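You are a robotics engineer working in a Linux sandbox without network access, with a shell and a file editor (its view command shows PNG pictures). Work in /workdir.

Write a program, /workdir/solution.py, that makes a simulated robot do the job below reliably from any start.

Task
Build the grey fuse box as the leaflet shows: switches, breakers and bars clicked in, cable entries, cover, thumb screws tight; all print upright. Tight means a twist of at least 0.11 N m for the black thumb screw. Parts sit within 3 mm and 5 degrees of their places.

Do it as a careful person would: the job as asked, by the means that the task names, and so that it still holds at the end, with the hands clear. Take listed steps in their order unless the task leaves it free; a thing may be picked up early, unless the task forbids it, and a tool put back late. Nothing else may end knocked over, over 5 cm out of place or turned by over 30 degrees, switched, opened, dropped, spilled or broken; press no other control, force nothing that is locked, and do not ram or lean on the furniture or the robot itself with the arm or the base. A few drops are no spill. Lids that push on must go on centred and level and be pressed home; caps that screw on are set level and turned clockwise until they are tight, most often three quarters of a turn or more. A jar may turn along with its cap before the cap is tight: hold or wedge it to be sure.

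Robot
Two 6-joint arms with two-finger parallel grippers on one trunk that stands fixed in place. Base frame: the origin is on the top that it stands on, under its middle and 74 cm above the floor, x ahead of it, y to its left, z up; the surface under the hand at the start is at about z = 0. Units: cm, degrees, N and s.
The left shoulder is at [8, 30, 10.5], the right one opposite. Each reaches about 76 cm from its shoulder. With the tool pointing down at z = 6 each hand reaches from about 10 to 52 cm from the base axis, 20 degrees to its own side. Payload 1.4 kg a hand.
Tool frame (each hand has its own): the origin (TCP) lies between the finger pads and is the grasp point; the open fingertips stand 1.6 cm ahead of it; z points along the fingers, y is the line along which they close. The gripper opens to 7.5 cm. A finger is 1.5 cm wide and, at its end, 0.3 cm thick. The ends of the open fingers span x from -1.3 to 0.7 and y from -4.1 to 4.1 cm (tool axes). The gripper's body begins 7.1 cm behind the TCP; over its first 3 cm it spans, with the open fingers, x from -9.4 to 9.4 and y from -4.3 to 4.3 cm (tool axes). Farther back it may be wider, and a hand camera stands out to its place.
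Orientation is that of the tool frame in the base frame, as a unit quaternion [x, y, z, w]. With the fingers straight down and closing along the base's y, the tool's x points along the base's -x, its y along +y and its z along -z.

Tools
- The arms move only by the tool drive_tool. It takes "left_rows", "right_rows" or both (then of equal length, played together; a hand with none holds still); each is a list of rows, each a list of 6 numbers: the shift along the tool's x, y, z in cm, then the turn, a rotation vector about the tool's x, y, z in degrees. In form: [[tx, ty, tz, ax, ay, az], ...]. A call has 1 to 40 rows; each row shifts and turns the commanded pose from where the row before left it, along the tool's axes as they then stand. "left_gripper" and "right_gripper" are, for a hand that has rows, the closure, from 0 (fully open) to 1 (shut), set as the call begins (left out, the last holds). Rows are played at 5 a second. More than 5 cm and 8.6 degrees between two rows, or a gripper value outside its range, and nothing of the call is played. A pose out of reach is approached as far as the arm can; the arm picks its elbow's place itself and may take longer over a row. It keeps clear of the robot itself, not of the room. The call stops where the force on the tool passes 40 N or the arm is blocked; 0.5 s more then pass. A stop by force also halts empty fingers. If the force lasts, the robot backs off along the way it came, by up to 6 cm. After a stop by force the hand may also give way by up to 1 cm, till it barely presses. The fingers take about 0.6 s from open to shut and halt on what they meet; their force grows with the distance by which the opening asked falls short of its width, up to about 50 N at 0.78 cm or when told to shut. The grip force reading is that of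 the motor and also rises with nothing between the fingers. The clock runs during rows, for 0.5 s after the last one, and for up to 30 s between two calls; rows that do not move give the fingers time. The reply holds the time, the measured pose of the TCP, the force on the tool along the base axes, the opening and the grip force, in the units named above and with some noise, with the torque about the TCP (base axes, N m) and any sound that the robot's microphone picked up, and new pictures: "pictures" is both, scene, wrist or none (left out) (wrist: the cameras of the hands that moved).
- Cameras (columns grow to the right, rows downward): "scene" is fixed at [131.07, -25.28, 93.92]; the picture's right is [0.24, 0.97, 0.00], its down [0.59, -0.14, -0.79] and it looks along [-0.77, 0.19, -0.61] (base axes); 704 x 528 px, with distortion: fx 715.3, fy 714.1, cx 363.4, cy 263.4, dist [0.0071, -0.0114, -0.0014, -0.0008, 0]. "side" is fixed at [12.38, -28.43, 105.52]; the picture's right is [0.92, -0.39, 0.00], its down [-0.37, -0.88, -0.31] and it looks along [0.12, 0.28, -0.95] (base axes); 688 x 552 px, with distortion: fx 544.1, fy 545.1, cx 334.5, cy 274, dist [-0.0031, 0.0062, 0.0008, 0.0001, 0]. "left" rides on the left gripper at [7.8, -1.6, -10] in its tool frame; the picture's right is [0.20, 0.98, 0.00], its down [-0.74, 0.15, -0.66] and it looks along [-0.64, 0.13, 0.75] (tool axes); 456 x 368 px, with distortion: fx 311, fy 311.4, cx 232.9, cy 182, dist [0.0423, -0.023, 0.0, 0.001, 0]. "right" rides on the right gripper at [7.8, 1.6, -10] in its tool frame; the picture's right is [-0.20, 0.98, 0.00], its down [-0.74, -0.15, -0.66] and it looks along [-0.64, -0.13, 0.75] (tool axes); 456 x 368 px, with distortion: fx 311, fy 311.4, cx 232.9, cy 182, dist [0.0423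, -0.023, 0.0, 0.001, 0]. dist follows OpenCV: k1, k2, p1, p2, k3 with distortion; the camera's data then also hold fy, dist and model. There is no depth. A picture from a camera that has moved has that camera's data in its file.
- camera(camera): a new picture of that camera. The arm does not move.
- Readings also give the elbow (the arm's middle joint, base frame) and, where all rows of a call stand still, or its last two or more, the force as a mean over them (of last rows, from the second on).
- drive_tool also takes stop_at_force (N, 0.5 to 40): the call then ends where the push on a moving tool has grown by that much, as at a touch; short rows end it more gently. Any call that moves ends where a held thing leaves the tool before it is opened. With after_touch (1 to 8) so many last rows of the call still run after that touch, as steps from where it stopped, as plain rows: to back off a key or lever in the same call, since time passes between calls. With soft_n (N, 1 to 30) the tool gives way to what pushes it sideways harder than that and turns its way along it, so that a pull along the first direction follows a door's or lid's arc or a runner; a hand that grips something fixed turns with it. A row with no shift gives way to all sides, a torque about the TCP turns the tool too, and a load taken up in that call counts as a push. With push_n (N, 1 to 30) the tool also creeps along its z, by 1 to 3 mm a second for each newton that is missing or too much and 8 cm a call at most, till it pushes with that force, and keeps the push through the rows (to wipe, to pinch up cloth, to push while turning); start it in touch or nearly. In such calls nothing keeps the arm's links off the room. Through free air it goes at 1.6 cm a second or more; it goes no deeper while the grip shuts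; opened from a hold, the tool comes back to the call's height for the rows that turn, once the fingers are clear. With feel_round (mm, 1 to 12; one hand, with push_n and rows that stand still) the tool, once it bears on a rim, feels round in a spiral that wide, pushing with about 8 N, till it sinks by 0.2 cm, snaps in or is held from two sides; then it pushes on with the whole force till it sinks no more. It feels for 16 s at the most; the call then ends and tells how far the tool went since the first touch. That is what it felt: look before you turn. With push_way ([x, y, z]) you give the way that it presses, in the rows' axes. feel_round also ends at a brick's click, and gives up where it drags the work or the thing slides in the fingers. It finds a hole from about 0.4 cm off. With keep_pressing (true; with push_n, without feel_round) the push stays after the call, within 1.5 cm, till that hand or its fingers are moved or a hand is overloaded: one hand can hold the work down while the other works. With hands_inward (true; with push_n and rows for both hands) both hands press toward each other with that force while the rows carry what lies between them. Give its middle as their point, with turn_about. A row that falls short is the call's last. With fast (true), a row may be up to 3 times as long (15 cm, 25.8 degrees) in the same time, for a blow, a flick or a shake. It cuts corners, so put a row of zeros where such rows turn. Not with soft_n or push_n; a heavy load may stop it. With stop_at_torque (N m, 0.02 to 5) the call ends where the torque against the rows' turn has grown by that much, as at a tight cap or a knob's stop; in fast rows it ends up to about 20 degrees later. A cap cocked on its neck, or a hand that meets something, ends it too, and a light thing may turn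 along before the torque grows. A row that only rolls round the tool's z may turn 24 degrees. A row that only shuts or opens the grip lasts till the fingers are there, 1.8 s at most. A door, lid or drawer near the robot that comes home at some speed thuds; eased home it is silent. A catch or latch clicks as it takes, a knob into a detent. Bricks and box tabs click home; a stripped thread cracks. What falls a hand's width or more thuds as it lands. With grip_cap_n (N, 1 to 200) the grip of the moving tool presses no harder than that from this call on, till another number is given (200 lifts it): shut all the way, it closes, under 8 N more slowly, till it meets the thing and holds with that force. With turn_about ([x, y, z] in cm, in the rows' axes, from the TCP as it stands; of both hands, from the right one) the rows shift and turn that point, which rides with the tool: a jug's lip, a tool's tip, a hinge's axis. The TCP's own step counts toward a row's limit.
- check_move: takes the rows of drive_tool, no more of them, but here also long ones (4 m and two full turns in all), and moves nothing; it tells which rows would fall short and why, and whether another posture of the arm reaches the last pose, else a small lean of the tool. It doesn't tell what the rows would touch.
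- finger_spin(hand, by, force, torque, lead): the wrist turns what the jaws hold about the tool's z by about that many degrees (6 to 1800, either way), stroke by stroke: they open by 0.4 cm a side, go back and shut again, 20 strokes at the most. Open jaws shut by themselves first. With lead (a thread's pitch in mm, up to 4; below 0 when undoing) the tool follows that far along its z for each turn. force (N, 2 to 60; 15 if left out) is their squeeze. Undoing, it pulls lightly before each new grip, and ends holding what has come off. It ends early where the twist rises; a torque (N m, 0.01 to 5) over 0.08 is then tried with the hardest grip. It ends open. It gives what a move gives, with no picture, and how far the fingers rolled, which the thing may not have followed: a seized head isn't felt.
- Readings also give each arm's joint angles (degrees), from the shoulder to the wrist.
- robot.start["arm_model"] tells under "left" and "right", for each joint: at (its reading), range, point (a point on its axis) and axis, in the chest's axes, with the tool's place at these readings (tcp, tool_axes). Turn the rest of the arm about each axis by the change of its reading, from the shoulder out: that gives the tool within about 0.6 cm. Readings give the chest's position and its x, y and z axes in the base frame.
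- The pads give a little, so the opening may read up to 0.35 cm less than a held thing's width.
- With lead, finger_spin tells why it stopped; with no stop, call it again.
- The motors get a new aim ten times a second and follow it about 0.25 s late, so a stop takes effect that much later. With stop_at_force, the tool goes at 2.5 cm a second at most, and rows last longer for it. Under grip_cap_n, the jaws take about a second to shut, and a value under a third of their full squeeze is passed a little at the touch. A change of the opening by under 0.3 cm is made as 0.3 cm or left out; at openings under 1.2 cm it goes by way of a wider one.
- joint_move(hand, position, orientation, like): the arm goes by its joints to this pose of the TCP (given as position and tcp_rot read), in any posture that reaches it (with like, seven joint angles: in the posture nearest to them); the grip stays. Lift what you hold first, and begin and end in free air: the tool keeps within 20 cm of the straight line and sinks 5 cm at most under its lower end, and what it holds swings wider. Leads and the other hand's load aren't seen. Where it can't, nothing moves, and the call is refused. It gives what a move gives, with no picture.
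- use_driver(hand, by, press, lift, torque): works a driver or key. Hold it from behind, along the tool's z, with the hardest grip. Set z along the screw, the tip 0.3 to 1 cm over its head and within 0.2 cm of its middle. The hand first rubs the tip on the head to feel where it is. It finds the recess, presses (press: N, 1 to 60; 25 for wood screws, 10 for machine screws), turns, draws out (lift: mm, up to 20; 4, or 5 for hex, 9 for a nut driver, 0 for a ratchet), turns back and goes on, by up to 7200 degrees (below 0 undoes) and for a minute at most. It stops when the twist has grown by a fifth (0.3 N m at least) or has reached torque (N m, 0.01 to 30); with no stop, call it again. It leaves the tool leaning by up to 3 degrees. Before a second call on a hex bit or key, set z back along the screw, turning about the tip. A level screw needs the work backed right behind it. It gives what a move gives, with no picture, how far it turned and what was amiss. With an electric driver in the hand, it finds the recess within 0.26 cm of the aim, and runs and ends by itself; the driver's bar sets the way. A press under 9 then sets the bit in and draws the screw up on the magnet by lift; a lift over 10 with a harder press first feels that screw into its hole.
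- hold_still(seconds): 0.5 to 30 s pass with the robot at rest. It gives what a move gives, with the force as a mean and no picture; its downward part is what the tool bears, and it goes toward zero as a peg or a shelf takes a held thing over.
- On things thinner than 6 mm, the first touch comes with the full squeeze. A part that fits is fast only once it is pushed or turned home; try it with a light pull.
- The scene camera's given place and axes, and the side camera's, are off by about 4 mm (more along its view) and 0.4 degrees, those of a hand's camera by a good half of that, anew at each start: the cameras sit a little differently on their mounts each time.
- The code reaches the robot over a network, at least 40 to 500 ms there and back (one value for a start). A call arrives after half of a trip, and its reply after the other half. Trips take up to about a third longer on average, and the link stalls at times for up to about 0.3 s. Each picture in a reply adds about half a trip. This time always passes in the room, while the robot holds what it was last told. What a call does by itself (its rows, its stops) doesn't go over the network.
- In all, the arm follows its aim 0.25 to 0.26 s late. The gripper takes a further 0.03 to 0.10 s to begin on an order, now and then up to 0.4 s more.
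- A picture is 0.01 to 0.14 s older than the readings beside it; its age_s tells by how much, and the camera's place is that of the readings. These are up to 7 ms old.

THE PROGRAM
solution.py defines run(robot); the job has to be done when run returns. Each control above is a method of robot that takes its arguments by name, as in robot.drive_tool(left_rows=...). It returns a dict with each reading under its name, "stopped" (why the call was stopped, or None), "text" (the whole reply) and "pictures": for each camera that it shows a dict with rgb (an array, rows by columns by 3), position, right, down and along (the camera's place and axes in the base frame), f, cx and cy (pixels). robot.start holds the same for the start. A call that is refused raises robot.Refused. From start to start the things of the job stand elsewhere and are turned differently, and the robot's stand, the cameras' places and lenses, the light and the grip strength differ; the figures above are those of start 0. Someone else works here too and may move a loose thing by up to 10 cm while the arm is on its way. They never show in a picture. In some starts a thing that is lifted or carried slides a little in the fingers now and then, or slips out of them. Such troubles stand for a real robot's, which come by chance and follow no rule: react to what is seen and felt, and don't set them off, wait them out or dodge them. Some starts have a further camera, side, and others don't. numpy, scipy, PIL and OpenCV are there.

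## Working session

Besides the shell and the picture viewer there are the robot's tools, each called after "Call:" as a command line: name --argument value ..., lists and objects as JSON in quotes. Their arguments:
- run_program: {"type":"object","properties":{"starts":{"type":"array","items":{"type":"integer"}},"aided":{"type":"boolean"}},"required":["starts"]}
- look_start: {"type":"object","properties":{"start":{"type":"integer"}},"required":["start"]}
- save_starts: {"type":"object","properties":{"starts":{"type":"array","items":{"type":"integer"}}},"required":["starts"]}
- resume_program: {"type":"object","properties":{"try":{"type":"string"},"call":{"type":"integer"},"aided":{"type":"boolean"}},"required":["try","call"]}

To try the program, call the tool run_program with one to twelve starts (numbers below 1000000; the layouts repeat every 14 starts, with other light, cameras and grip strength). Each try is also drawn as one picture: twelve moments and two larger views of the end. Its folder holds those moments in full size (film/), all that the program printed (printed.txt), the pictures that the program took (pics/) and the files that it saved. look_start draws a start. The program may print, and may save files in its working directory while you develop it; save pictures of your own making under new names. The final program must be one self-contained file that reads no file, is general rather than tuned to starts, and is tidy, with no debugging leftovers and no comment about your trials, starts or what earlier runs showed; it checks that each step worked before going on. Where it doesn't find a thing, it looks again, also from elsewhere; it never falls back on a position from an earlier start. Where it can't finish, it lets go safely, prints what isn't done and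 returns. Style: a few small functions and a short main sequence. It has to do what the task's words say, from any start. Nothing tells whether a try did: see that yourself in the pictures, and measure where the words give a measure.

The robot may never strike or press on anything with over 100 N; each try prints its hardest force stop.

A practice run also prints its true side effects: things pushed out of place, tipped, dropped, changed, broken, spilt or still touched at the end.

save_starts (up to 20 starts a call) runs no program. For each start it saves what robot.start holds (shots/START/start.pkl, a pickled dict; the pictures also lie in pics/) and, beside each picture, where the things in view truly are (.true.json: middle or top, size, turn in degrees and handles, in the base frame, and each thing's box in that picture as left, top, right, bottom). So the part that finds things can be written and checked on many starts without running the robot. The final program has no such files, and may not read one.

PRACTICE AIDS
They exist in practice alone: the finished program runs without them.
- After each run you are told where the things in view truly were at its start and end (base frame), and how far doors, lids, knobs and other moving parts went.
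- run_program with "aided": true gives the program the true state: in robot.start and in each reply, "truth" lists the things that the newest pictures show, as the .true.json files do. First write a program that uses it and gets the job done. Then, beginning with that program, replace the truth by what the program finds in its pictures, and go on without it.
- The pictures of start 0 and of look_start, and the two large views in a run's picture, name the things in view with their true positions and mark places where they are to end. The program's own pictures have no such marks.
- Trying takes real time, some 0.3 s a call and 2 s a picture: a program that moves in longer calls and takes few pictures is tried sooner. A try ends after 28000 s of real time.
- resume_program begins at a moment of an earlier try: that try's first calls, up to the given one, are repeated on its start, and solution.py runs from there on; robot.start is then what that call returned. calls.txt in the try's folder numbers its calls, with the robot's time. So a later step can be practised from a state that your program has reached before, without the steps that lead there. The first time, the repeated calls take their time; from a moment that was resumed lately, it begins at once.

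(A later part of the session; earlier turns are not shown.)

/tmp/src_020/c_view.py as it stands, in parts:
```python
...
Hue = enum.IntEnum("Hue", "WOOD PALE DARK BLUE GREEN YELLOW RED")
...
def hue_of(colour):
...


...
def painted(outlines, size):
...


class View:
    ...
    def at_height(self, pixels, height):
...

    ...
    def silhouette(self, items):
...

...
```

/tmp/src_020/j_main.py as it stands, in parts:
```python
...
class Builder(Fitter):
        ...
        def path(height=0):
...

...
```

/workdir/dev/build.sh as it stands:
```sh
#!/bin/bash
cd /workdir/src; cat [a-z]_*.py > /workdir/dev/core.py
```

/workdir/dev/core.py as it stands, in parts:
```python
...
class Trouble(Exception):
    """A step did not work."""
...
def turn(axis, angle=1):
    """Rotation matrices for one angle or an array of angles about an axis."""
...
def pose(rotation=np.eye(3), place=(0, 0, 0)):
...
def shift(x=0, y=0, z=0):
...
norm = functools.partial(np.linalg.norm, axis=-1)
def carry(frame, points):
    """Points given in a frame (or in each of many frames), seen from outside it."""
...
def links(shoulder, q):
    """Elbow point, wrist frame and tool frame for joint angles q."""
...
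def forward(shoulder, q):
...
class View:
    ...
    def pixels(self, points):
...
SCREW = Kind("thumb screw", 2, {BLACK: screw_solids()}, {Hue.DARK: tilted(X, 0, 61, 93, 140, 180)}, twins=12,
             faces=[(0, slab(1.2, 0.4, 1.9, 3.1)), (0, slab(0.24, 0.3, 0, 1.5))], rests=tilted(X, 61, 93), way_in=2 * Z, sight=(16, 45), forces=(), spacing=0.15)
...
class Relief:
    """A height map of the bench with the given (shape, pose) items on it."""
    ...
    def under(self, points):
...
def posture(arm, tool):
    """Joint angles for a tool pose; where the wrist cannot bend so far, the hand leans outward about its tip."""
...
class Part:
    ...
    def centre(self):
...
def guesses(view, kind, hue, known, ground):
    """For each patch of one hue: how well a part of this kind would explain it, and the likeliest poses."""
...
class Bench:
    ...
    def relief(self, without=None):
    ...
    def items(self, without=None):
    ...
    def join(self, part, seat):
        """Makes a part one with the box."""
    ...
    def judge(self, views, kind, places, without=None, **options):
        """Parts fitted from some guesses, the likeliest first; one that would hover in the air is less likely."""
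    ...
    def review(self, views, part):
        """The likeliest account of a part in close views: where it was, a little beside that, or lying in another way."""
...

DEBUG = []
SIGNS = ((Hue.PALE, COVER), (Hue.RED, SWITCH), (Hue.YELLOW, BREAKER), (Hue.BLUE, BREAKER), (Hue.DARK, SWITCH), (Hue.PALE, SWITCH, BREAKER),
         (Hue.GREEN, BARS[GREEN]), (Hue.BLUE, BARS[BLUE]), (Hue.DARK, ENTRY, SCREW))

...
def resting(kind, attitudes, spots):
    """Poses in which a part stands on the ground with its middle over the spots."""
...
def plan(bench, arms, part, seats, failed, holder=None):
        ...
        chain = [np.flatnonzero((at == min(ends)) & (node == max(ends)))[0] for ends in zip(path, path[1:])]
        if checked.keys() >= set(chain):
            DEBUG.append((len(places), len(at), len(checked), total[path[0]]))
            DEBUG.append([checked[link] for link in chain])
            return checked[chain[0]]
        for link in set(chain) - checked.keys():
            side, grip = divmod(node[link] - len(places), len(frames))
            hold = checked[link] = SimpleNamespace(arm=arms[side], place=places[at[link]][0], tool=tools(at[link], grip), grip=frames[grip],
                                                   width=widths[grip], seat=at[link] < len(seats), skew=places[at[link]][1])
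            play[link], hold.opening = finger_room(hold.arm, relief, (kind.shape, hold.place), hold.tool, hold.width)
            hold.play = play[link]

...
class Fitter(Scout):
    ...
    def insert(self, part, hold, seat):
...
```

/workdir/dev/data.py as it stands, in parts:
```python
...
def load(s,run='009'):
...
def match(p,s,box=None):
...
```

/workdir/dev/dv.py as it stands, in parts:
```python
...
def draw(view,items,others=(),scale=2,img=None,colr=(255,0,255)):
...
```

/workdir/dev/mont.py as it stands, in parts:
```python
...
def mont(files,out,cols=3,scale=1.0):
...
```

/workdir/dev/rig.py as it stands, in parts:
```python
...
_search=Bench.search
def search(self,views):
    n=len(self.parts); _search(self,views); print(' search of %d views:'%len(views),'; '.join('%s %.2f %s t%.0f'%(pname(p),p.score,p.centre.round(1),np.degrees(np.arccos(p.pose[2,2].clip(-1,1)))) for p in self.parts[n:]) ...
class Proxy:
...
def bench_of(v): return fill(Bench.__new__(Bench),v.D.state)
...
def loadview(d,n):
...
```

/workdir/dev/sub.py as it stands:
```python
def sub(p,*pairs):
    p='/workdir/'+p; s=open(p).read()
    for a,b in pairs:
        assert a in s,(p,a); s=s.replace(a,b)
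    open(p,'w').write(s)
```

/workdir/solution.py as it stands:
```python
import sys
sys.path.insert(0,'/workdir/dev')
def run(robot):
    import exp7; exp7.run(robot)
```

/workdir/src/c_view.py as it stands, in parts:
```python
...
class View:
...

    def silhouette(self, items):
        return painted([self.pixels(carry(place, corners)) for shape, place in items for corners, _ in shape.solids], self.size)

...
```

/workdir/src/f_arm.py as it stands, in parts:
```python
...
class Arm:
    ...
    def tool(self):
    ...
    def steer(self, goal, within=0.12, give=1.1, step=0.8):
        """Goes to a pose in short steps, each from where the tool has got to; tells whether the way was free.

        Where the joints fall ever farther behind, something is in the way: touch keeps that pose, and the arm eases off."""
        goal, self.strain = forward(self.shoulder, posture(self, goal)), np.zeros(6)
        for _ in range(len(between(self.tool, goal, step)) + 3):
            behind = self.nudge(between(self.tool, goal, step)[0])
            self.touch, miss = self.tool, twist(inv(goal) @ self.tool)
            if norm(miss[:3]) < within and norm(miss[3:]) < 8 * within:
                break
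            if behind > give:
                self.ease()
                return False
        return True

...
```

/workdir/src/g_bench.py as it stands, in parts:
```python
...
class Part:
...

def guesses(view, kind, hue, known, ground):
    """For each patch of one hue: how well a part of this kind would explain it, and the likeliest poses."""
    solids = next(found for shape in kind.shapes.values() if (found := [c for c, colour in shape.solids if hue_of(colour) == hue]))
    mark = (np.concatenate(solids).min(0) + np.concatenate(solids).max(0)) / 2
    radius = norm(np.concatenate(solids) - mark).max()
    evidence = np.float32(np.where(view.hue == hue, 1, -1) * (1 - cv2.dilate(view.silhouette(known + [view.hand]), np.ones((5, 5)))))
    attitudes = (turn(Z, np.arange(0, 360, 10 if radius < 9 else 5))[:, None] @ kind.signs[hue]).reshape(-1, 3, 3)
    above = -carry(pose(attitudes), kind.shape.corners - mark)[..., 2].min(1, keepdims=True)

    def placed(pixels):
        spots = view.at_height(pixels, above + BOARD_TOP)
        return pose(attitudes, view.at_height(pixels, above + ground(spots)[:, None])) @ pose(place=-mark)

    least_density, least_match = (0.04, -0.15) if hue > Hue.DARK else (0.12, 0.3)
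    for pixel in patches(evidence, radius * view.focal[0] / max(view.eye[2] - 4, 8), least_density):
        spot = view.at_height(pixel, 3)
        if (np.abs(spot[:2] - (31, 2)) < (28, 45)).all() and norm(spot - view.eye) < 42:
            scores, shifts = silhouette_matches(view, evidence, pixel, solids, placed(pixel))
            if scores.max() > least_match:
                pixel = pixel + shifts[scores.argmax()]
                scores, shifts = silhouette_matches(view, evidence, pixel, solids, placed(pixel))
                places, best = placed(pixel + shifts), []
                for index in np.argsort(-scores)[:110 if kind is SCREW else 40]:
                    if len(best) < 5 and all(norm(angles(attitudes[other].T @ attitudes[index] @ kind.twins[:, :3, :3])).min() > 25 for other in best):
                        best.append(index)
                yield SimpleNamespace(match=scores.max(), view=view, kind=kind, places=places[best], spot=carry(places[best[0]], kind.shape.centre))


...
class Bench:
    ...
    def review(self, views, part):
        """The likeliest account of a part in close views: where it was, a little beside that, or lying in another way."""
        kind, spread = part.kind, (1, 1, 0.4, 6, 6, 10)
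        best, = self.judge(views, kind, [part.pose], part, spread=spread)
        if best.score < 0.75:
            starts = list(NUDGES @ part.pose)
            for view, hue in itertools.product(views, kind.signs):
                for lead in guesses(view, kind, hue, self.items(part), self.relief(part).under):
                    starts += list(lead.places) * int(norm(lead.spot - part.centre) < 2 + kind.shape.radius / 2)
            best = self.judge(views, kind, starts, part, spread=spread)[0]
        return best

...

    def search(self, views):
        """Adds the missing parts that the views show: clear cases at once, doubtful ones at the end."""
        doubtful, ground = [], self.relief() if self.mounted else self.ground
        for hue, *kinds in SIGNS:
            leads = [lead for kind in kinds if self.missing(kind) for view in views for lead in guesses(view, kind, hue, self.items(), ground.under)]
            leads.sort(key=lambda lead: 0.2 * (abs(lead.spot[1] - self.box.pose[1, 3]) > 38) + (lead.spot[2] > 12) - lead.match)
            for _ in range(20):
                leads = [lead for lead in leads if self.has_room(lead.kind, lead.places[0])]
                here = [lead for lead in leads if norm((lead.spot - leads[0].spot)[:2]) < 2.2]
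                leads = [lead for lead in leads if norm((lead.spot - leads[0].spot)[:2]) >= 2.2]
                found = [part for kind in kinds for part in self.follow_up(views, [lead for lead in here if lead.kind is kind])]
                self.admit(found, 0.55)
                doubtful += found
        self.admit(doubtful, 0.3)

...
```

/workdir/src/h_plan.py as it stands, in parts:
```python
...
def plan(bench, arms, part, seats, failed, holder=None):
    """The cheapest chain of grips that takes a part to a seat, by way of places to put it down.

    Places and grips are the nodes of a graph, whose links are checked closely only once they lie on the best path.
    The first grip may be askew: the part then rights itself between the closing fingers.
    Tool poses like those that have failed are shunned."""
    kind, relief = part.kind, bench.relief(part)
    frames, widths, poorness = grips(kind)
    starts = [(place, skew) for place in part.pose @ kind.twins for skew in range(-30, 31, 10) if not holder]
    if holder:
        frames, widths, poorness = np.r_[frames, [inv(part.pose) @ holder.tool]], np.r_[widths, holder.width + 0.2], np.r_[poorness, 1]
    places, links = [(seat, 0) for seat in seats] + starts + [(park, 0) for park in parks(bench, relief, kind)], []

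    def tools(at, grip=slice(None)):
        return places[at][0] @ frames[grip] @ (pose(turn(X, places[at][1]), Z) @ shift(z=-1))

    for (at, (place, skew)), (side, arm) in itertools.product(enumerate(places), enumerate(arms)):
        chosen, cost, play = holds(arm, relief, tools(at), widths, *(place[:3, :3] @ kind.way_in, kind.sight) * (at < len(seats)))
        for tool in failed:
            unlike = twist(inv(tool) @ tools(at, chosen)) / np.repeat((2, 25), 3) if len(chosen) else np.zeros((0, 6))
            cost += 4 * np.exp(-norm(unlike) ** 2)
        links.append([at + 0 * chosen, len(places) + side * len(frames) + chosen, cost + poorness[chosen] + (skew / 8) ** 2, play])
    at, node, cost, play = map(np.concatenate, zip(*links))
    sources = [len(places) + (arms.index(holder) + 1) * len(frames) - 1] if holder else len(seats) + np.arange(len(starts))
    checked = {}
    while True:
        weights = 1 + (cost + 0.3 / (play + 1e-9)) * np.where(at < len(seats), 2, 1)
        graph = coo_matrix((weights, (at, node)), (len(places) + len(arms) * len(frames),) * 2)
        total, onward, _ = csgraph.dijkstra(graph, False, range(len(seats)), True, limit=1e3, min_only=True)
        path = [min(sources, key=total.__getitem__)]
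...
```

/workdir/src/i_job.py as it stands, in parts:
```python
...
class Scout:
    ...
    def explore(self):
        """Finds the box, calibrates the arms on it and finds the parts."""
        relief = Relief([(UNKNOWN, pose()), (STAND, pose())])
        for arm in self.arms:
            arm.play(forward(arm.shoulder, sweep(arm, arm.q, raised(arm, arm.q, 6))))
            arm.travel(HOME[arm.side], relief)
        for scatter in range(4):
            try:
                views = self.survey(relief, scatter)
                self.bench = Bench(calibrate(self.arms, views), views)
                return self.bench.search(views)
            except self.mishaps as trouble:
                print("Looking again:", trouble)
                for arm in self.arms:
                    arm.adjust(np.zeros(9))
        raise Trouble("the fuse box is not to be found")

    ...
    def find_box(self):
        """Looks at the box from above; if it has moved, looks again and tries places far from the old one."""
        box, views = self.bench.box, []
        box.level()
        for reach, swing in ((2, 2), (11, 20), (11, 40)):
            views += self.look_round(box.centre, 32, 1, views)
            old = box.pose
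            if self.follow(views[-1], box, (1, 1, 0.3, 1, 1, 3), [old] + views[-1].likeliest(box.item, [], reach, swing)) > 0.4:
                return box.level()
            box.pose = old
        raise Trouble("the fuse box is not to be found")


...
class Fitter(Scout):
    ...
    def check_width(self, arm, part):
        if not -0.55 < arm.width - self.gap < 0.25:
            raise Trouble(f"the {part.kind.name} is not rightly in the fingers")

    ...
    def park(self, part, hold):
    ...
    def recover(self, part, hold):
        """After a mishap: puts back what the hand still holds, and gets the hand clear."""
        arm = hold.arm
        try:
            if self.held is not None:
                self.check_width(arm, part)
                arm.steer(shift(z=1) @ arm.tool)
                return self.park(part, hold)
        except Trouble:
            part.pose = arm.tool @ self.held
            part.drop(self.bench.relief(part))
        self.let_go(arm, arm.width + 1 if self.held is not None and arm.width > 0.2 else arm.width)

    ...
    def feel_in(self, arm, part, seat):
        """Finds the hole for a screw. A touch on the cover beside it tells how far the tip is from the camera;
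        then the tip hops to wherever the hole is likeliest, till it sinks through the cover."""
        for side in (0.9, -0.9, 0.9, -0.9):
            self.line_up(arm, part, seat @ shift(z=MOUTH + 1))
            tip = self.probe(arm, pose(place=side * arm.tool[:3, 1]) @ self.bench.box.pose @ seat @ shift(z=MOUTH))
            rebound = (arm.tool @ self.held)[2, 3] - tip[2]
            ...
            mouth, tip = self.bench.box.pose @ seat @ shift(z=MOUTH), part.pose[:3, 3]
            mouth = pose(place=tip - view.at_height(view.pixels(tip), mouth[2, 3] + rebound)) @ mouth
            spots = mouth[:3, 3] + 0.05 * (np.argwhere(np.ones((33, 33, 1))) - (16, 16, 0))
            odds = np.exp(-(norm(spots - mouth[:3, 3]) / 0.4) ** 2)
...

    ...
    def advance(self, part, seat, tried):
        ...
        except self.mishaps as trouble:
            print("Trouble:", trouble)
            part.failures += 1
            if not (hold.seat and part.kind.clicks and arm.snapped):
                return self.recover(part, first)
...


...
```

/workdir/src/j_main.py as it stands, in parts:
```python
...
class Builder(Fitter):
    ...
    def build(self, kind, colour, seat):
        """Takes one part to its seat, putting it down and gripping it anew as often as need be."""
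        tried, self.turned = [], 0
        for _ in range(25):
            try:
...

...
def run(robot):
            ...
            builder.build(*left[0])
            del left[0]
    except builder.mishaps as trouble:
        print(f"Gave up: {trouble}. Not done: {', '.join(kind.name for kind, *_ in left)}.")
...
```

```bash
cd /workdir; cat dev/show.py | head -40; cat dev/srch.py | head -30; cat dev/data.py | head -50; grep -h "examined.*screw" runs/02[2-4]_start*/log.txt | sed -E 's/ +/ /g' | awk '{s=$6; e=""; for(i=1;i<=NF;i++) if ($i ~ /^t[0-9]+$/) e=e" "$i; print s, e}' | sort -k3,3 -k1,1n | tr '\n' ';'
```

```text
"""show.py run n1 n2 ... : views with the fits made in them"""
from rig import *
def fits(d,n):
    out=[]
    if os.path.exists(f'{d}/fits{n:04d}.pkl'):
        f=open(f'{d}/fits{n:04d}.pkl','rb')
        while f.peek(1): out.append(pickle.load(f))
    return out
if __name__=='__main__':
    d=glob.glob('/workdir/runs/'+sys.argv[1]+'*')[0]; ims=[]; sc=float(os.environ.get('S',1.4))
    for n in map(int,sys.argv[2:]):
        v=loadview(d,n); v.rgb=255*(v.rgb/255)**.8; B=bench_of(v) if v.D.state else None; it=[((B.box.kind if k=='box' else K[k]).shapes[c],T) for k,c,_,T,_ in fits(d,n)]*(not os.environ.get('RAW'))
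        oth=[]
        im=draw(v,it,[v.hand]+oth,sc); cv2.putText(im,str(n),(3,14),0,.5,(0,255,255),1); ims.append(im)
    mont(ims,'/workdir/v/m.png',int(os.environ.get('C',2 if sc>1.1 else 3)),1)
"""srch.py run_start kindsuffix first last : redo the search on saved views, print tries near missing things"""
from rig import *
d='/workdir/runs/'+sys.argv[1].replace('_','_start'); a,b=map(int,sys.argv[3:5])
V=[loadview(d,n) for n in range(a,b+1) if os.path.exists(f'{d}/v{n:04d}.pkl')]; B=bench_of(V[-1]); Zs=np.load(d+'/around.npz'); B.surroundings=Zs['s']; B.ground=Relief([],Zs['g'])
print([k.name for k in LOOSE if B.missing(k)]); B.search(V)
for v,p,m in DEBUG: print(v.n,pname(p),'%.2f m%.2f'%(p.score,m),p.centre,'t%.0f'%np.degrees(np.arccos(p.pose[2,2])))
for p in B.parts:
    if p.kind.name.endswith(sys.argv[2]) or 1: print(pname(p),p.centre,'%.2f'%p.score,end='; ')
from dv import *
STARTS=[112,114,115,116,117,119,120,121,122,123,124,125]
def tp(t): return pose(turn(Z,t['yaw']),np.array(t['centre'])-[0,0,t['size'][2]/2])
class Stub:
    adjust=Arm.adjust; q=Arm.q; tool=Arm.tool
    def may_take(s,p): return True
def load(s,run='009'):
    A={};V=[]
    for f in sorted(glob.glob(f'/workdir/runs/{run}_start{s}/v*.pkl')):
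        d=NS(**pickle.load(open(f,'rb')))
        if d.side not in A:
            a=A[d.side]=Stub(); a.side=d.side; a.offsets=np.zeros(6); a.mount=d.mount; a.shoulder=SHOULDER[d.side]; a.first=joints(a.shoulder,tool(SHOULDER[d.side]*[1,1,0]+[34,0,11]))
        a=A[d.side]; a.reading=d.reading; a.width=d.width
        v=View(d.pic,a); v.name=f'{s}:{f[-6:-4]}'; v.s=s; V.append(v)
    return list(A.values()),V
NAME={'grey fuse box':BOX,'white fuse box cover':COVER,'switch':SWITCH,'breaker':BREAKER,'neutral bar':BARS[BLUE],'earth bar':BARS[GREEN],'entry':ENTRY,'screw':SCREW}
def kind_of(t): return next((k for n,k in NAME.items() if t['name'].endswith(n)),None)
def truebox(s): return tp([t for t in alltruth(s) if 'grey fuse' in t['name']][0])
def match(p,s,box=None):
    T=p.pose if box is None else truebox(s)@inv(box)@p.pose; c=carry(T,p.kind.shape.centre)
    t=min([t for t in alltruth(s) if kind_of(t) is p.kind],key=lambda t:norm(c-t['centre']))
    return t,c-t['centre'],np.degrees(np.arccos(T[2,2])),np.degrees(np.arctan2(T[1,0],T[0,0]))
CN={RED:'red',BLACK:'black',BLUE:'blue',GREEN:'green',YELLOW:'yellow',WHITE:'white'}
0.30  t62 t0;0.34  t104 t100;0.44  t100 t100;0.43  t102 t101;0.50  t103 t101;0.47  t146 t147;0.11  t1 t17;0.76  t179 t17;0.00  t93 t180;0.06  t0 t180;0.12  t0 t180;0.30  t137 t180;0.32  t58 t180;0.36  t141 t180;0.36  t60 t180;0.37  t137 t180;0.38  t2 t180;0.42  t1 t180;0.43  t176 t180;0.44  t178 t180;0.45  t178 t180;0.45  t63 t180;0.47  t56 t180;0.48  t179 t180;0.56  t178 t180;0.58  t178 t180;0.58  t179 t180;0.64  t176 t180;0.64  t178 t180;0.66  t179 t180;0.70  t178 t180;0.89  t1 t180;0.96  t66 t180;0.61  t3 t24;0.68  t9 t25;0.12  t0 t61;0.36  t60 t61;0.37  t58 t61;0.45  t61 t61;0.48  t61 t61;0.48  t62 t61;0.49  t59 t61;0.50  t58 t61;0.50  t63 t61;0.51  t62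 t61;0.52  t59 t61;0.54  t62 t61;0.54  t63 t61;0.54  t63 t61;0.54  t64 t61;0.57  t63 t61;0.58  t63 t61;0.59  t63 t61;0.60  t60 t61;0.60  t61 t61;0.60  t61 t61;0.60  t62 t61;0.61  t59 t61;0.61  t60 t61;0.61  t63 t61;0.62  t61 t61;0.62  t62 t61;0.63  t61 t61;0.63  t62 t61;0.63  t62 t61;0.64  t62 t61;0.64  t62 t61;0.64  t63 t61;0.65  t62 t61;0.66  t63 t61;0.67  t63 t61;0.68  t61 t61;0.68  t62 t61;0.68  t63 t61;0.69  t59 t61;0.69  t59 t61;0.69  t60 t61;0.70  t61 t61;0.70  t62 t61;0.70  t62 t61;0.71  t60 t61;0.71  t62 t61;0.71  t64 t61;0.72  t62 t61;0.73  t58 t61;0.73  t63 t61;0.74  t59 t61;0.74  t61 t61;0.74  t61 t61;0.75  t56 t61;0.75  t60 t61;0.76  t58 t61;0.76  t59 t61;0.76  t61 t61;0.79  t59 t61;0.80  t57 t61;0.81  t59 t61;0.82  t61 t61;0.82  t61 t61;0.84  t59 t61;0.12  t0 t93;0.14  t94 t93;0.20  t1 t93;0.37  t92 t93;0.39  t93 t93;0.42  t93 t93;0.42  t93 t93;0.43  t94 t93;0.44  t92 t93;0.45  t92 t93;0.45  t93 t93;0.45  t94 t93;0.45  t95 t93;0.47  t92 t93;0.47  t95 t93;0.47  t95 t93;0.48  t88 t93;0.49  t94 t93;0.50  t92 t93;0.51  t94 t93;0.51  t95 t93;0.53  t92 t93;0.53  t93 t93;0.54  t92 t93;0.54  t94 t93;0.54  t94 t93;0.56  t94 t93;0.56  t94 t93;0.57  t91 t93;0.57  t92 t93;0.57  t93 t93;0.57  t94 t93;0.58  t94 t93;0.60  t91 t93;0.60  t92 t93;0.60  t93 t93;0.60  t93 t93;0.60  t94 t93;0.60  t94 t93;0.61  t93 t93;0.61  t93 t93;0.61  t93 t93;0.61  t94 t93;0.62  t93 t93;0.64  t93 t93;0.67  t93 t93;0.68  t92 t93;0.68  t93 t93;0.68  t96 t93;0.69  t95 t93;0.70  t93 t93;0.70  t94 t93;0.72  t92 t93;0.72  t94 t93;0.73  t95 t93;0.75  t95 t93;0.76  t93 t93;0.76  t94 t93;0.78  t92 t93;0.33  t97 t96;0.35  t101 t97;0.43  t95 t97;0.55  t91 t97;0.38  t95 t98;
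```

```bash
cd /workdir; ls runs | sed 's/_start.*//' | sort | uniq -c | tr '\n' ' '; nproc; cat > dev/rev.py <<'E'
"""rev.py [filter]: redo review on saved examine pairs of screws"""
from rig import *
from multiprocessing import Pool
def cases():
    for f in sorted(glob.glob('/workdir/runs/02[0-9]_start*/log.txt')):
        d=os.path.dirname(f)
        for l in open(f):
            m=re.match(r' examined v(\d+) black thumb screw ([\d.]+) \[(.*?)\] moved \[(.*?)\] t(\d+) TRUE \S+ \S+ \[(.*?)\] y(\S+) t(\d+)',l)
            if m:
                c=np.array(m[3].split(),float); t=np.array(m[6].split(','),float)
                if norm(c-t)<2.2 and float(m[2])>0: yield d,int(m[1]),float(m[2]),c-np.array(m[4].split(),float),int(m[5]),t,int(m[8])
def tilt(p): return np.degrees(np.arccos(np.clip(p.pose[2,2],-1,1)))
def pair(d,n,c):
    ns=sorted(int(f[-8:-4]) for f in glob.glob(d+'/v*.pkl')); ck=max(k for k in (int(f[-8:-4]) for f in glob.glob(d+'/ck*.pkl')) if k<=n)
    V=[loadview(d,k) for k in ns if k>ck+1][:2] if 0 else [loadview(d,k) for k in [k for k in ns if k<=n][-2:]]
    B=bench_of(V[-1]); Zs=np.load(d+'/around.npz'); B.surroundings=Zs['s']; B.ground=Relief([],Zs['g'])
    P=[p for p in B.parts if p.kind is SCREW]
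    return V,B,min(P,key=lambda p:norm(p.centre-c)) if P else None
def one(a):
    d,n,sc,c,t0,tc,tt=a
    try: V,B,p=pair(d,n,c)
    except Exception as e: return None
    if p is None or norm(V[-1].eye-tc)>26: return None
    t=time.time(); f=B.review(V,p)
    return '%s:%d'%(d[-12:].replace('start','').lstrip('/'),n),tt,t0,round(sc,2),round(tilt(f)),round(f.score,2),round(norm(f.centre-tc),1),round(time.time()-t,1)
if __name__=='__main__':
    import time
    C=[c for c in cases() if eval(sys.argv[1] if len(sys.argv)>1 else '1',dict(t=c[6],t0=c[4],sc=c[2]))]
    with Pool(2) as P: R=[r for r in P.map(one,C,1) if r]
    bad=[r for r in R if abs(r[4]-r[1])>12]
    print(len(R),'cases',len(bad),'bad; time',np.mean([r[-1] for r in R]))
    for r in bad: print(r)
    for tt in (0,61,93,180): print(tt,sorted(r[5] for r in R if abs(r[1]-tt)<12 and r not in bad))
E
bash dev/build.sh; time dev/py dev/rev.py "t>110 or abs(t-t0)>12"
```

```text
      1 002       1 003       1 004       6 005       1 006       2 007      12 008      12 009       1 010       1 011       1 012       1 013       1 014       1 015       6 016       4 017       6 018       6 019       6 020       6 021       8 022       8 023      10 024 2
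22 cases 10 bad; time 1.2590909090909093
('021_328:540', 51, 1, 0.47, 1, np.float64(0.5), np.float64(0.6), 0.7)
('021_331:177', 52, 1, 0.61, 1, np.float64(0.6), np.float64(0.7), 0.9)
('021_332:175', 53, 2, 0.5, 1, np.float64(0.46), np.float64(0.8), 0.9)
('022_345:951', 180, 137, 0.37, 137, np.float64(0.38), np.float64(0.8), 1.8)
('022_345:978', 180, 2, 0.38, 2, np.float64(0.36), np.float64(0.4), 3.3)
('022_345:1004', 180, 141, 0.36, 138, np.float64(0.38), np.float64(0.9), 2.2)
('022_348:517', 24, 3, 0.61, 3, np.float64(0.6), np.float64(0.4), 0.9)
('024_368:1838', 180, 137, 0.3, 55, np.float64(0.35), np.float64(1.2), 1.0)
('024_368:2302', 180, 58, 0.32, 57, np.float64(0.34), np.float64(0.9), 0.8)
('024_368:2346', 180, 56, 0.47, 56, np.float64(0.49), np.float64(1.4), 0.8)
0 []
61 []
93 []
180 [np.float64(0.43), np.float64(0.44), np.float64(0.45), np.float64(0.46), np.float64(0.55), np.float64(0.57), np.float64(0.59), np.float64(0.63), np.float64(0.64), np.float64(0.65), np.float64(0.7)]
real	0m17.167s
user	0m32.650s
sys	0m0.388s
```

```bash
cd /workdir; cat > dev/rev2.py <<'E'
from rev import *
ims=[]
from show import draw,mont
for a in sys.argv[1:]:
    r,n=a.split(':'); c=[c for c in cases() if c[0].endswith(r.replace('_','_start')) and c[1]==int(n)][0]
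    V,B,p=pair(*c[:2],c[3]); print(a,'true',c[5],c[6],'prev',p.centre,round(tilt(p)))
    f=B.review(V,p)
    for v in V:
        for lead in guesses(v,SCREW,Hue.DARK,B.items(p),B.relief(p).under):
            if norm(lead.spot-p.centre)<3: print('  lead',v.n,'%.2f'%lead.match,lead.spot,[round(np.degrees(np.arccos(T[2,2]))) for T in lead.places])
    G_=B.relief(p).under(f.centre); S=[shift(x,y)@resting(SCREW,turn(X,180)[None],np.r_[f.centre[:2],c[5][2]-1.55])[0] for x in(-.6,0,.6) for y in(-.6,0,.6)]
    J=B.judge(V,SCREW,S,p,spread=(1,1,.4,6,6,10)); print('  review',round(tilt(f)),'%.2f'%f.score,' t180:',[(round(tilt(j)),round(j.score,2)) for j in J[:4]],J[0].centre)
    for v in V:
        c_=v.pixels(f.centre); v.rgb=255*(v.rgb/255)**.6
        for it in (f.item,J[0].item):
            im=draw(v,[it],[v.hand],3.2); ims.append(cv2.getRectSubPix(im,(300,300),tuple(map(float,(c_+.5)*3.2))))
mont(ims,'/workdir/v/m.png',4,1)
E
dev/py dev/rev2.py 022_345:951 022_345:978 024_368:1838 024_368:2346
```

```text
022_345:951 true [26.5 15.4  2.8] 180 prev [26.04 15.75  2.2 ] 58
  lead 948 0.67 [25.65 14.98  2.16] [61, 140, 93, 61, 61]
  lead 948 0.66 [25.56 15.01  2.16] [61, 140, 93, 61, 140]
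  lead 951 0.62 [25.55 15.58  2.16] [61, 93, 61, 93, 61]
  review 137 0.38  t180: [(178, np.float64(0.55)), (179, np.float64(0.55)), (180, np.float64(0.47)), (178, np.float64(0.0))] [26.64 15.43  2.81]
022_345:978 true [26.5 15.4  2.8] 180 prev [27.33 15.21  3.19] 137
  lead 975 0.72 [26.57 15.47  2.75] [0, 140, 140, 140, 140]
  lead 975 0.71 [26.65 15.    3.19] [140, 140, 140, 140, 0]
  lead 975 0.72 [26.28 16.13  3.19] [140, 140, 140, 140, 0]
  lead 975 0.72 [26.63 14.97  3.19] [140, 140, 140, 0, 140]
  lead 978 0.69 [26.51 14.88  3.19] [140, 93, 93, 140, 140]
  review 2 0.36  t180: [(179, np.float64(0.5)), (179, np.float64(0.49)), (177, np.float64(0.44)), (179, np.float64(0.41))] [26.63 15.56  2.99]
024_368:1838 true [ 20.3 -26.7   1.6] 180 prev [ 21.22 -27.47   0.97] 61
  lead 1835 0.78 [ 19.49 -26.63   1.99] [140, 61, 140, 140, 140]
  lead 1838 0.70 [ 20.66 -26.24   1.99] [140, 140, 140, 140, 61]
  review 55 0.35  t180: [(179, np.float64(0.6)), (179, np.float64(0.59)), (179, np.float64(0.58)), (178, np.float64(0.0))] [ 20.11 -26.58   1.75]
024_368:2346 true [ 25.9 -20.2   2.8] 180 prev [ 26.25 -20.39   2.14] 61
  lead 2343 0.79 [ 25.12 -20.39   3.19] [140, 140, 140, 140, 140]
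  review 56 0.49  t180: [(178, np.float64(0.85)), (178, np.float64(0.84)), (178, np.float64(0.81)), (177, np.float64(0.51))] [ 25.53 -20.     2.84]
```

```bash
cd /workdir; grep -H -B0 "left the tool" runs/0[12][0-9]_start*/log.txt | sed -E 's/runs\///; s/\/log.txt//; s/ +/ /g; s/_start/_/' | cut -c1-150; echo; for f in runs/02[3-4]_start*/log.txt; do grep -h "X mouth" $f | sed -E 's/[][]//g' | awk '{printf "%.1f ", $5}'; done; echo; grep -c "plan " runs/024*/log.txt | tr '\n' ' ' | sed 's/runs.024_start//g; s/.log.txt//g'
```

```text
013_1: #300 440s l3 [-0.09 0.02 -3. ] at [49.58 23.87 5.95] F [-2.3 0.4 -1.1] w 0.0 stopped in row 3 (left hand): the held thing left the tool; the co
--
016_202: #279 671s r25 [ -1.29 -21.17 -3.42] at [28.32 11.32 14.02] F [1.3 2.8 0.5] w 0.0 stopped in row 1 (right hand): the held thing left the tool;
--
018_280: #208 224s r32 [ 2.78 -3.76 -19.89] at [19.2 5.38 11.6 ] F [ 0.5 0.3 -0.5] w 0.0 stopped in row 6 (right hand): the held thing left the tool; 
--
018_281: #416 527s l18 [-40.94 8.42 9.67] at [37.11 27.78 15.27] F [0.2 0.8 0.1] w 0.0 stopped in row 5 (left hand): the held thing left the tool; the
--
018_281: #496 593s l28 [ 3.68 -4.67 -0.2 ] at [32.98 26.13 6.45] F [ 1.1 -0.2 -0.8] w 0.0 stopped in row 1 (left hand): the held thing left the tool; 
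--
018_281: #772 795s l1 [-0.11 -0. 0.67] at [34.6 31.56 5.61] F [ 0.2 0.3 -0.2] w 0.0 stopped in row 1 (left hand): the held thing left the tool; the co
--
018_281: #811 832s l3 [ 1.85 0.03 -2.37] at [33.81 33.56 5.14] F [ 0.3 -0.9 -0.5] w 0.0 stopped in row 3 (left hand): the held thing left the tool; th
--
018_283: #99 145s l10 [17.87 5.17 3.24] at [36.67 28.54 11.61] F [1. 0. 0.2] w 0.0 stopped in row 1 (left hand): the held thing left the tool; the com
--
018_284: #95 116s l3 [-0.54 -0.12 -2.95] at [41.38 24.1 10.63] F [ 0.4 0.5 -0.9] w 0.0 stopped in row 3 (left hand): the held thing left the tool; the
--
020_309: #194 215s l11 [-16.68 7.87 1.59] at [28.6 15.51 11.34] F [1.7 0.5 0.3] w 0.0 stopped in row 1 (left hand): the held thing left the tool; the 
--
020_309: #676 620s l14 [-18.81 -23. 1.89] at [28.42 34.38 11.06] F [-0.6 0.3 0.5] w 0.0 stopped in row 1 (left hand): the held thing left the tool; th
--
020_309: #893 737s r3 [ 1.22 0.12 -2.74] at [16.23 8.94 10.18] F [ 0.4 -0.5 -0.1] w 0.7 stopped in row 3 (right hand): the held thing left the tool; t
--
022_337: #418 636s l12 [-20.28 16. -11.78] at [30.47 19.64 17.71] F [ 1.4 -0.2 0.7] w 0.61 stopped in row 6 (left hand): the held thing left the tool;
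--
022_344: #99 158s l3 [-0.53 0.04 -2.95] at [41.61 23.62 10.69] F [-0.2 -0.2 1.5] w 0.0 stopped in row 3 (left hand): the held thing left the tool; the
--
022_345: #285 332s l27 [ 4.56 -4.47 -4.95] at [41.18 24.34 11.55] F [ 0. 0. -0.2] w 0.0 stopped in row 1 (left hand): the held thing left the tool; th
--
024_368: #235 330s r28 [-25.03 -27.22 -6.7 ] at [15.38 6.32 11.98] F [0.5 1.7 0.1] w 0.0 stopped in row 4 (right hand): the held thing left the tool; 
--
024_369: #1150 1166s l14 [-25.04 -14.38 2.44] at [40.24 15.24 13.77] F [-0.1 0. 0.4] w 0.0 heard: thud stopped in row 7 (left hand): the held thing le

-0.1 -0.2 -0.0 -0.2 -0.2 -0.3 -0.2 -0.1 0.0 -0.1 -0.5 -0.3 0.1 0.0 0.2 0.0 0.0 0.2 0.0 -0.0 0.1 0.1 0.1 -0.1 0.0 0.0 0.0 -0.0 -0.2 -0.0 -0.1 -1.1 -1.1 -1.3 -0.4 -0.1 -0.1 -0.1 -0.2 -0.0 -0.0 -0.1 -0.1 -0.1 -0.3 -0.1 -0.2 -0.1 -0.1 -0.3 -0.1 
368:54 369:44 370:44 371:54 372:47 373:48 374:49 375:48 376:39 377:46 
```

```bash
cd /workdir; cp -r src src_bak_2140; dev/py - <<'E'
from sub import sub
sub('src/f_arm.py',
('''        Where the joints fall ever farther behind, something is in the way: touch keeps that pose, and the arm eases off."""
        goal, self.strain = forward(self.shoulder, posture(self, goal)), np.zeros(6)
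''','''        Where the joints fall ever farther behind, something is in the way: touch keeps that pose, and the arm eases off.
        On the way up they may fall farther behind, since an earlier push has to be undone first."""
        goal, self.strain = forward(self.shoulder, posture(self, goal)), np.zeros(6)
        give += 1.5 * (goal[2, 3] > self.tool[2, 3] + 0.3)
'''))
sub('src/g_bench.py',
('''def guesses(view, kind, hue, known, ground):
    """For each patch of one hue: how well a part of this kind would explain it, and the likeliest poses."""
''','''def guesses(view, kind, hue, known, ground, on_top=False):
    """For each patch of one hue beside the known items, or also on top of them: how well a part of this kind would explain it, and its likeliest poses."""
'''),
('''    evidence = np.float32(np.where(view.hue == hue, 1, -1) * (1 - cv2.dilate(view.silhouette(known + [view.hand]), np.ones((5, 5)))))
''','''    explained = view.fingers | view.silhouette(known, hue if on_top and hue != Hue.PALE else None)
    evidence = np.float32(np.where(view.hue == hue, 1, -1) * (1 - cv2.dilate(explained, np.ones((5, 5)))))
'''),
('''                places, best = placed(pixel + shifts), []
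                for index in np.argsort(-scores)[:110 if kind is SCREW else 40]:
                    if len(best) < 5 and all(''','''                places, order = placed(pixel + shifts), np.argsort(-scores)
                best = list(order[np.sort(np.unique(order % len(kind.signs[hue]), return_index=True)[1])])
                for index in order[:110 if kind is SCREW else 40]:
                    if len(best) < 4 + len(kind.signs[hue]) and all('''),
('''self.relief(part).under):''','''self.relief(part).under, True):'''),
('''    def search(self, views):''','''    def search(self, views, on_top=False):'''),
('''self.items(), ground.under)]''','''self.items(), ground.under, on_top)]'''))
sub('src/c_view.py',
('''    def silhouette(self, items):
        return painted([self.pixels(carry(place, corners)) for shape, place in items for corners, _ in shape.solids], self.size)''',
'''    def silhouette(self, items, hue=None):
        solids = [carry(place, corners) for shape, place in items for corners, colour in shape.solids if hue is None or hue_of(colour) == hue]
        return painted(map(self.pixels, solids), self.size)'''))
sub('src/h_plan.py',
('''        links.append([at + 0 * chosen,''','''        cost += 10 * (at < len(seats)) * (widths[chosen] > 6)
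        links.append([at + 0 * chosen,'''),
('''    Tool poses like those that have failed are shunned."""''','''    Tool poses like those that have failed are shunned, and so is seating a part by its far ends, between which it can roll unseen."""'''))
sub('src/i_job.py',
('''                self.bench.search(views)
        raise Trouble(f"no {kind''','''                self.bench.search(views, on_top=attempt > 0)
        raise Trouble(f"no {kind'''),
('(11, 40)','(18, 40)'),
('''        if not -0.55 < arm.width - self.gap < 0.25:''','''        """The opening has to suit the grip; fingers on a thin shank may also have caught its collar."""
        if not -0.55 < arm.width - self.gap < (0.25 if self.gap > 0.6 else 1):'''),
('''                arm.steer(shift(z=1) @ arm.tool)
                return self.park(part, hold)''','''                if not arm.steer(shift(z=1) @ arm.tool):
                    raise Trouble(f"the {part.kind.name} is stuck")
                return self.park(part, hold)'''),
('''            mouth = pose(place=tip - view.at_height(view.pixels(tip), mouth[2, 3] + rebound)) @ mouth
''','''            error = tip - view.at_height(view.pixels(tip), mouth[2, 3] + rebound)
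            if abs(error[2]) > 0.8:
                raise Trouble("the screw does not lie in the fingers as it seemed")
            mouth = pose(place=error) @ mouth
'''))
sub('src/j_main.py',
('''        tried, self.turned = [], 0
        for _ in range(25):''','''        tried, setbacks, self.turned = [], 0, 0
        while len(tried) < 25 and setbacks < 7:'''),
('''                print("Trouble:", trouble)
        raise''','''                print("Trouble:", trouble)
                setbacks += 1
        raise'''))
sub('dev/rig.py',('def search(self,views):\n    n=len(self.parts); _search(self,views);','def search(self,views,**k):\n    n=len(self.parts); _search(self,views,**k);'))
E
bash dev/build.sh; time dev/py dev/rev.py
```

```text
183 cases 2 bad; time 1.8770491803278688
('021_328:540', 51, 1, 0.47, 1, np.float64(0.5), np.float64(0.6), 1.2)
('022_348:517', 24, 3, 0.61, 3, np.float64(0.6), np.float64(0.4), 11.1)
0 []
61 [np.float64(0.36), np.float64(0.37), np.float64(0.44), np.float64(0.47), np.float64(0.48), np.float64(0.48), np.float64(0.48), np.float64(0.49), np.float64(0.5), np.float64(0.5), np.float64(0.5), np.float64(0.51), np.float64(0.52), np.float64(0.53), np.float64(0.53), np.float64(0.53), np.float64(0.54), np.float64(0.54), np.float64(0.55), np.float64(0.56), np.float64(0.57), np.float64(0.58), np.float64(0.58), np.float64(0.58), np.float64(0.58), np.float64(0.59), np.float64(0.59), np.float64(0.6), np.float64(0.6), np.float64(0.61), np.float64(0.61), np.float64(0.62), np.float64(0.62), np.float64(0.62), np.float64(0.62), np.float64(0.63), np.float64(0.63), np.float64(0.64), np.float64(0.64), np.float64(0.64), np.float64(0.64), np.float64(0.64), np.float64(0.65), np.float64(0.65), np.float64(0.66), np.float64(0.66), np.float64(0.67), np.float64(0.68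), np.float64(0.68), np.float64(0.68), np.float64(0.68), np.float64(0.69), np.float64(0.69), np.float64(0.69), np.float64(0.69), np.float64(0.69), np.float64(0.69), np.float64(0.69), np.float64(0.69), np.float64(0.7), np.float64(0.7), np.float64(0.7), np.float64(0.7), np.float64(0.71), np.float64(0.71), np.float64(0.71), np.float64(0.71), np.float64(0.72), np.float64(0.73), np.float64(0.73), np.float64(0.73), np.float64(0.73), np.float64(0.74), np.float64(0.74), np.float64(0.75), np.float64(0.75), np.float64(0.75), np.float64(0.76), np.float64(0.77), np.float64(0.77), np.float64(0.77), np.float64(0.78), np.float64(0.78), np.float64(0.79), np.float64(0.79), np.float64(0.79), np.float64(0.82), np.float64(0.83), np.float64(0.83), np.float64(0.83)]
93 [np.float64(0.33), np.float64(0.34), np.float64(0.35), np.float64(0.37), np.float64(0.38), np.float64(0.39), np.float64(0.4), np.float64(0.4), np.float64(0.42), np.float64(0.43), np.float64(0.43), np.float64(0.44), np.float64(0.44), np.float64(0.44), np.float64(0.44), np.float64(0.45), np.float64(0.45), np.float64(0.45), np.float64(0.46), np.float64(0.46), np.float64(0.47), np.float64(0.48), np.float64(0.48), np.float64(0.5), np.float64(0.5), np.float64(0.5), np.float64(0.5), np.float64(0.51), np.float64(0.51), np.float64(0.52), np.float64(0.52), np.float64(0.52), np.float64(0.53), np.float64(0.53), np.float64(0.53), np.float64(0.54), np.float64(0.54), np.float64(0.54), np.float64(0.54), np.float64(0.56), np.float64(0.56), np.float64(0.56), np.float64(0.57), np.float64(0.58), np.float64(0.58), np.float64(0.59), np.float64(0.59), np.float64(0.59), np.float64(0.59), np.float64(0.59), np.float64(0.6), np.float64(0.61), np.float64(0.61), np.float64(0.61), np.float64(0.62), np.float64(0.62), np.float64(0.62), np.float64(0.64), np.float64(0.66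), np.float64(0.66), np.float64(0.67), np.float64(0.67), np.float64(0.7), np.float64(0.71), np.float64(0.73), np.float64(0.73), np.float64(0.73), np.float64(0.74), np.float64(0.74), np.float64(0.74), np.float64(0.76), np.float64(0.77), np.float64(0.78)]
180 [np.float64(0.44), np.float64(0.45), np.float64(0.48), np.float64(0.54), np.float64(0.55), np.float64(0.57), np.float64(0.58), np.float64(0.59), np.float64(0.59), np.float64(0.6), np.float64(0.61), np.float64(0.62), np.float64(0.63), np.float64(0.64), np.float64(0.65), np.float64(0.7), np.float64(0.84)]
real	3m11.053s
user	6m14.213s
sys	0m1.980s
```

```bash
cd /workdir; ls runs/024_start369 | grep -vE "^(v|ck|fits)[0-9]" ; ls runs/024_start369/pics | head -6; ls runs/024_start369/pics | wc -l; head -c 900 runs/024_start369/calls.txt; du -sh runs; df -h /workdir | tail -1
```

```text
around.npz
calls.txt
film
film.png
log.txt
pics
printed.txt
solution.py
000_left.json
000_left.png
000_right.json
000_right.png
000_scene.json
000_scene.png
512
1 1.6 s drive_tool
2 3.8 s drive_tool
3 5.2 s drive_tool
4 7.2 s drive_tool
5 7.6 s check_move
6 12.3 s drive_tool
7 12.7 s camera
8 13.5 s check_move
9 15.6 s drive_tool
10 16.1 s camera
11 16.7 s check_move
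12 18.9 s drive_tool
13 19.3 s camera
14 20.0 s check_move
15 22.3 s drive_tool
16 22.7 s camera
17 23.4 s check_move
18 25.8 s drive_tool
19 26.2 s camera
20 27.0 s check_move
21 28.6 s drive_tool
22 29.0 s camera
23 29.9 s check_move
24 32.0 s drive_tool
25 32.4 s camera
26 33.1 s check_move
27 35.0 s drive_tool
28 35.5 s camera
29 36.4 s check_move
30 38.4 s drive_tool
31 38.8 s camera
32 39.5 s check_move
33 41.8 s drive_tool
34 42.3 s camera
35 43.0 s check_move
36 45.3 s drive_tool
37 45.8 s camera
38 46.5 s check_move
39 48.9 s drive_tool
40 49.4 s camera
41 50.0 s check_move
42 52.8 s drive_tool
43 56.2 s drive_tool
44 56.6 s camera
45 57.4 s check_move
46 59.3 s drive_tool
3.8G	runs
/dev/vda        252G  5.3G   76G   7% /
```

```bash
cd /workdir; dev/py - <<'E'
from sub import sub
sub('src/j_main.py',('''            del left[0]
''','''            print(f"Mounted a {left.pop(0)[0].name}.")
'''))
E
cat > dev/final.py <<'E'
"""builds the self-contained solution.py from src"""
import glob,re,ast
s=''.join(open(f).read() for f in sorted(glob.glob('/workdir/src/[a-z]_*.py')))
s=s.replace('\nDEBUG = []\n','\n\n')
s=''.join(l for l in s.splitlines(True) if 'DEBUG' not in l and not l.lstrip().startswith('print("   '))
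s=s.replace(', skew=places[at[link]][1]','')
s=re.sub(r'\n+(# -{20,} )',r'\n\n\n\1',s)
t=ast.parse(s)
names={n.id for n in ast.walk(t) if isinstance(n,ast.Name) and isinstance(n.ctx,ast.Load)}|{n.attr for n in ast.walk(t) if isinstance(n,ast.Attribute) and isinstance(n.ctx,ast.Load)}
defs={n.name for n in ast.walk(t) if isinstance(n,(ast.FunctionDef,ast.ClassDef))}|{n.id for n in ast.walk(t) if isinstance(n,ast.Name) and isinstance(n.ctx,ast.Store)}|{n.attr for n in ast.walk(t) if isinstance(n,ast.Attribute) and isinstance(n.ctx,ast.Store)}
print('unused:',defs-names,len(s.splitlines()),'lines')
open('/workdir/solution.py','w').write(s)
E
dev/py dev/final.py; grep -n "print(" solution.py; grep -nE "open\(|pickle|truth" solution.py; cd /tmp && time python3 -c "
import sys; sys.path.insert(0,'/workdir'); import solution; print(len(solution.STEPS))"; rm -rf /workdir/__pycache__
```

```text
unused: {'_', '__init__'} 1638 lines
1242:                print("Looking again:", trouble)
1520:            print("Trouble:", trouble)
1618:                print("Trouble:", trouble)
1634:            print(f"Mounted a {left.pop(0)[0].name}.")
1636:        print(f"Gave up: {trouble}. Not done: {', '.join(kind.name for kind, *_ in left)}.")
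14
real	0m0.645s
user	0m0.717s
sys	0m0.069s
```

```bash
sort -k2,2n /tmp/mem.log | tail -3; free -m | head -2; grep -E "^(1[89]|2[01]):" /tmp/mem.log | awk 'NR%4==0' | tr '\n' ';'
```

```text
11:45 2605 1378 5.77
11:40 2621 1363 2.98
12:00 2623 1360 1.19
               total        used        free      shared  buff/cache   available
Mem:            3984         388        3539          13         331        3596
18:15 336 3648 0.00;18:35 335 3649 0.00;18:55 337 3646 0.05;19:15 338 3646 0.00;19:35 332 3651 0.00;19:55 333 3651 0.00;20:15 332 3651 0.00;20:35 335 3649 0.02;20:55 335 3649 0.03;21:15 335 3649 0.06;
```

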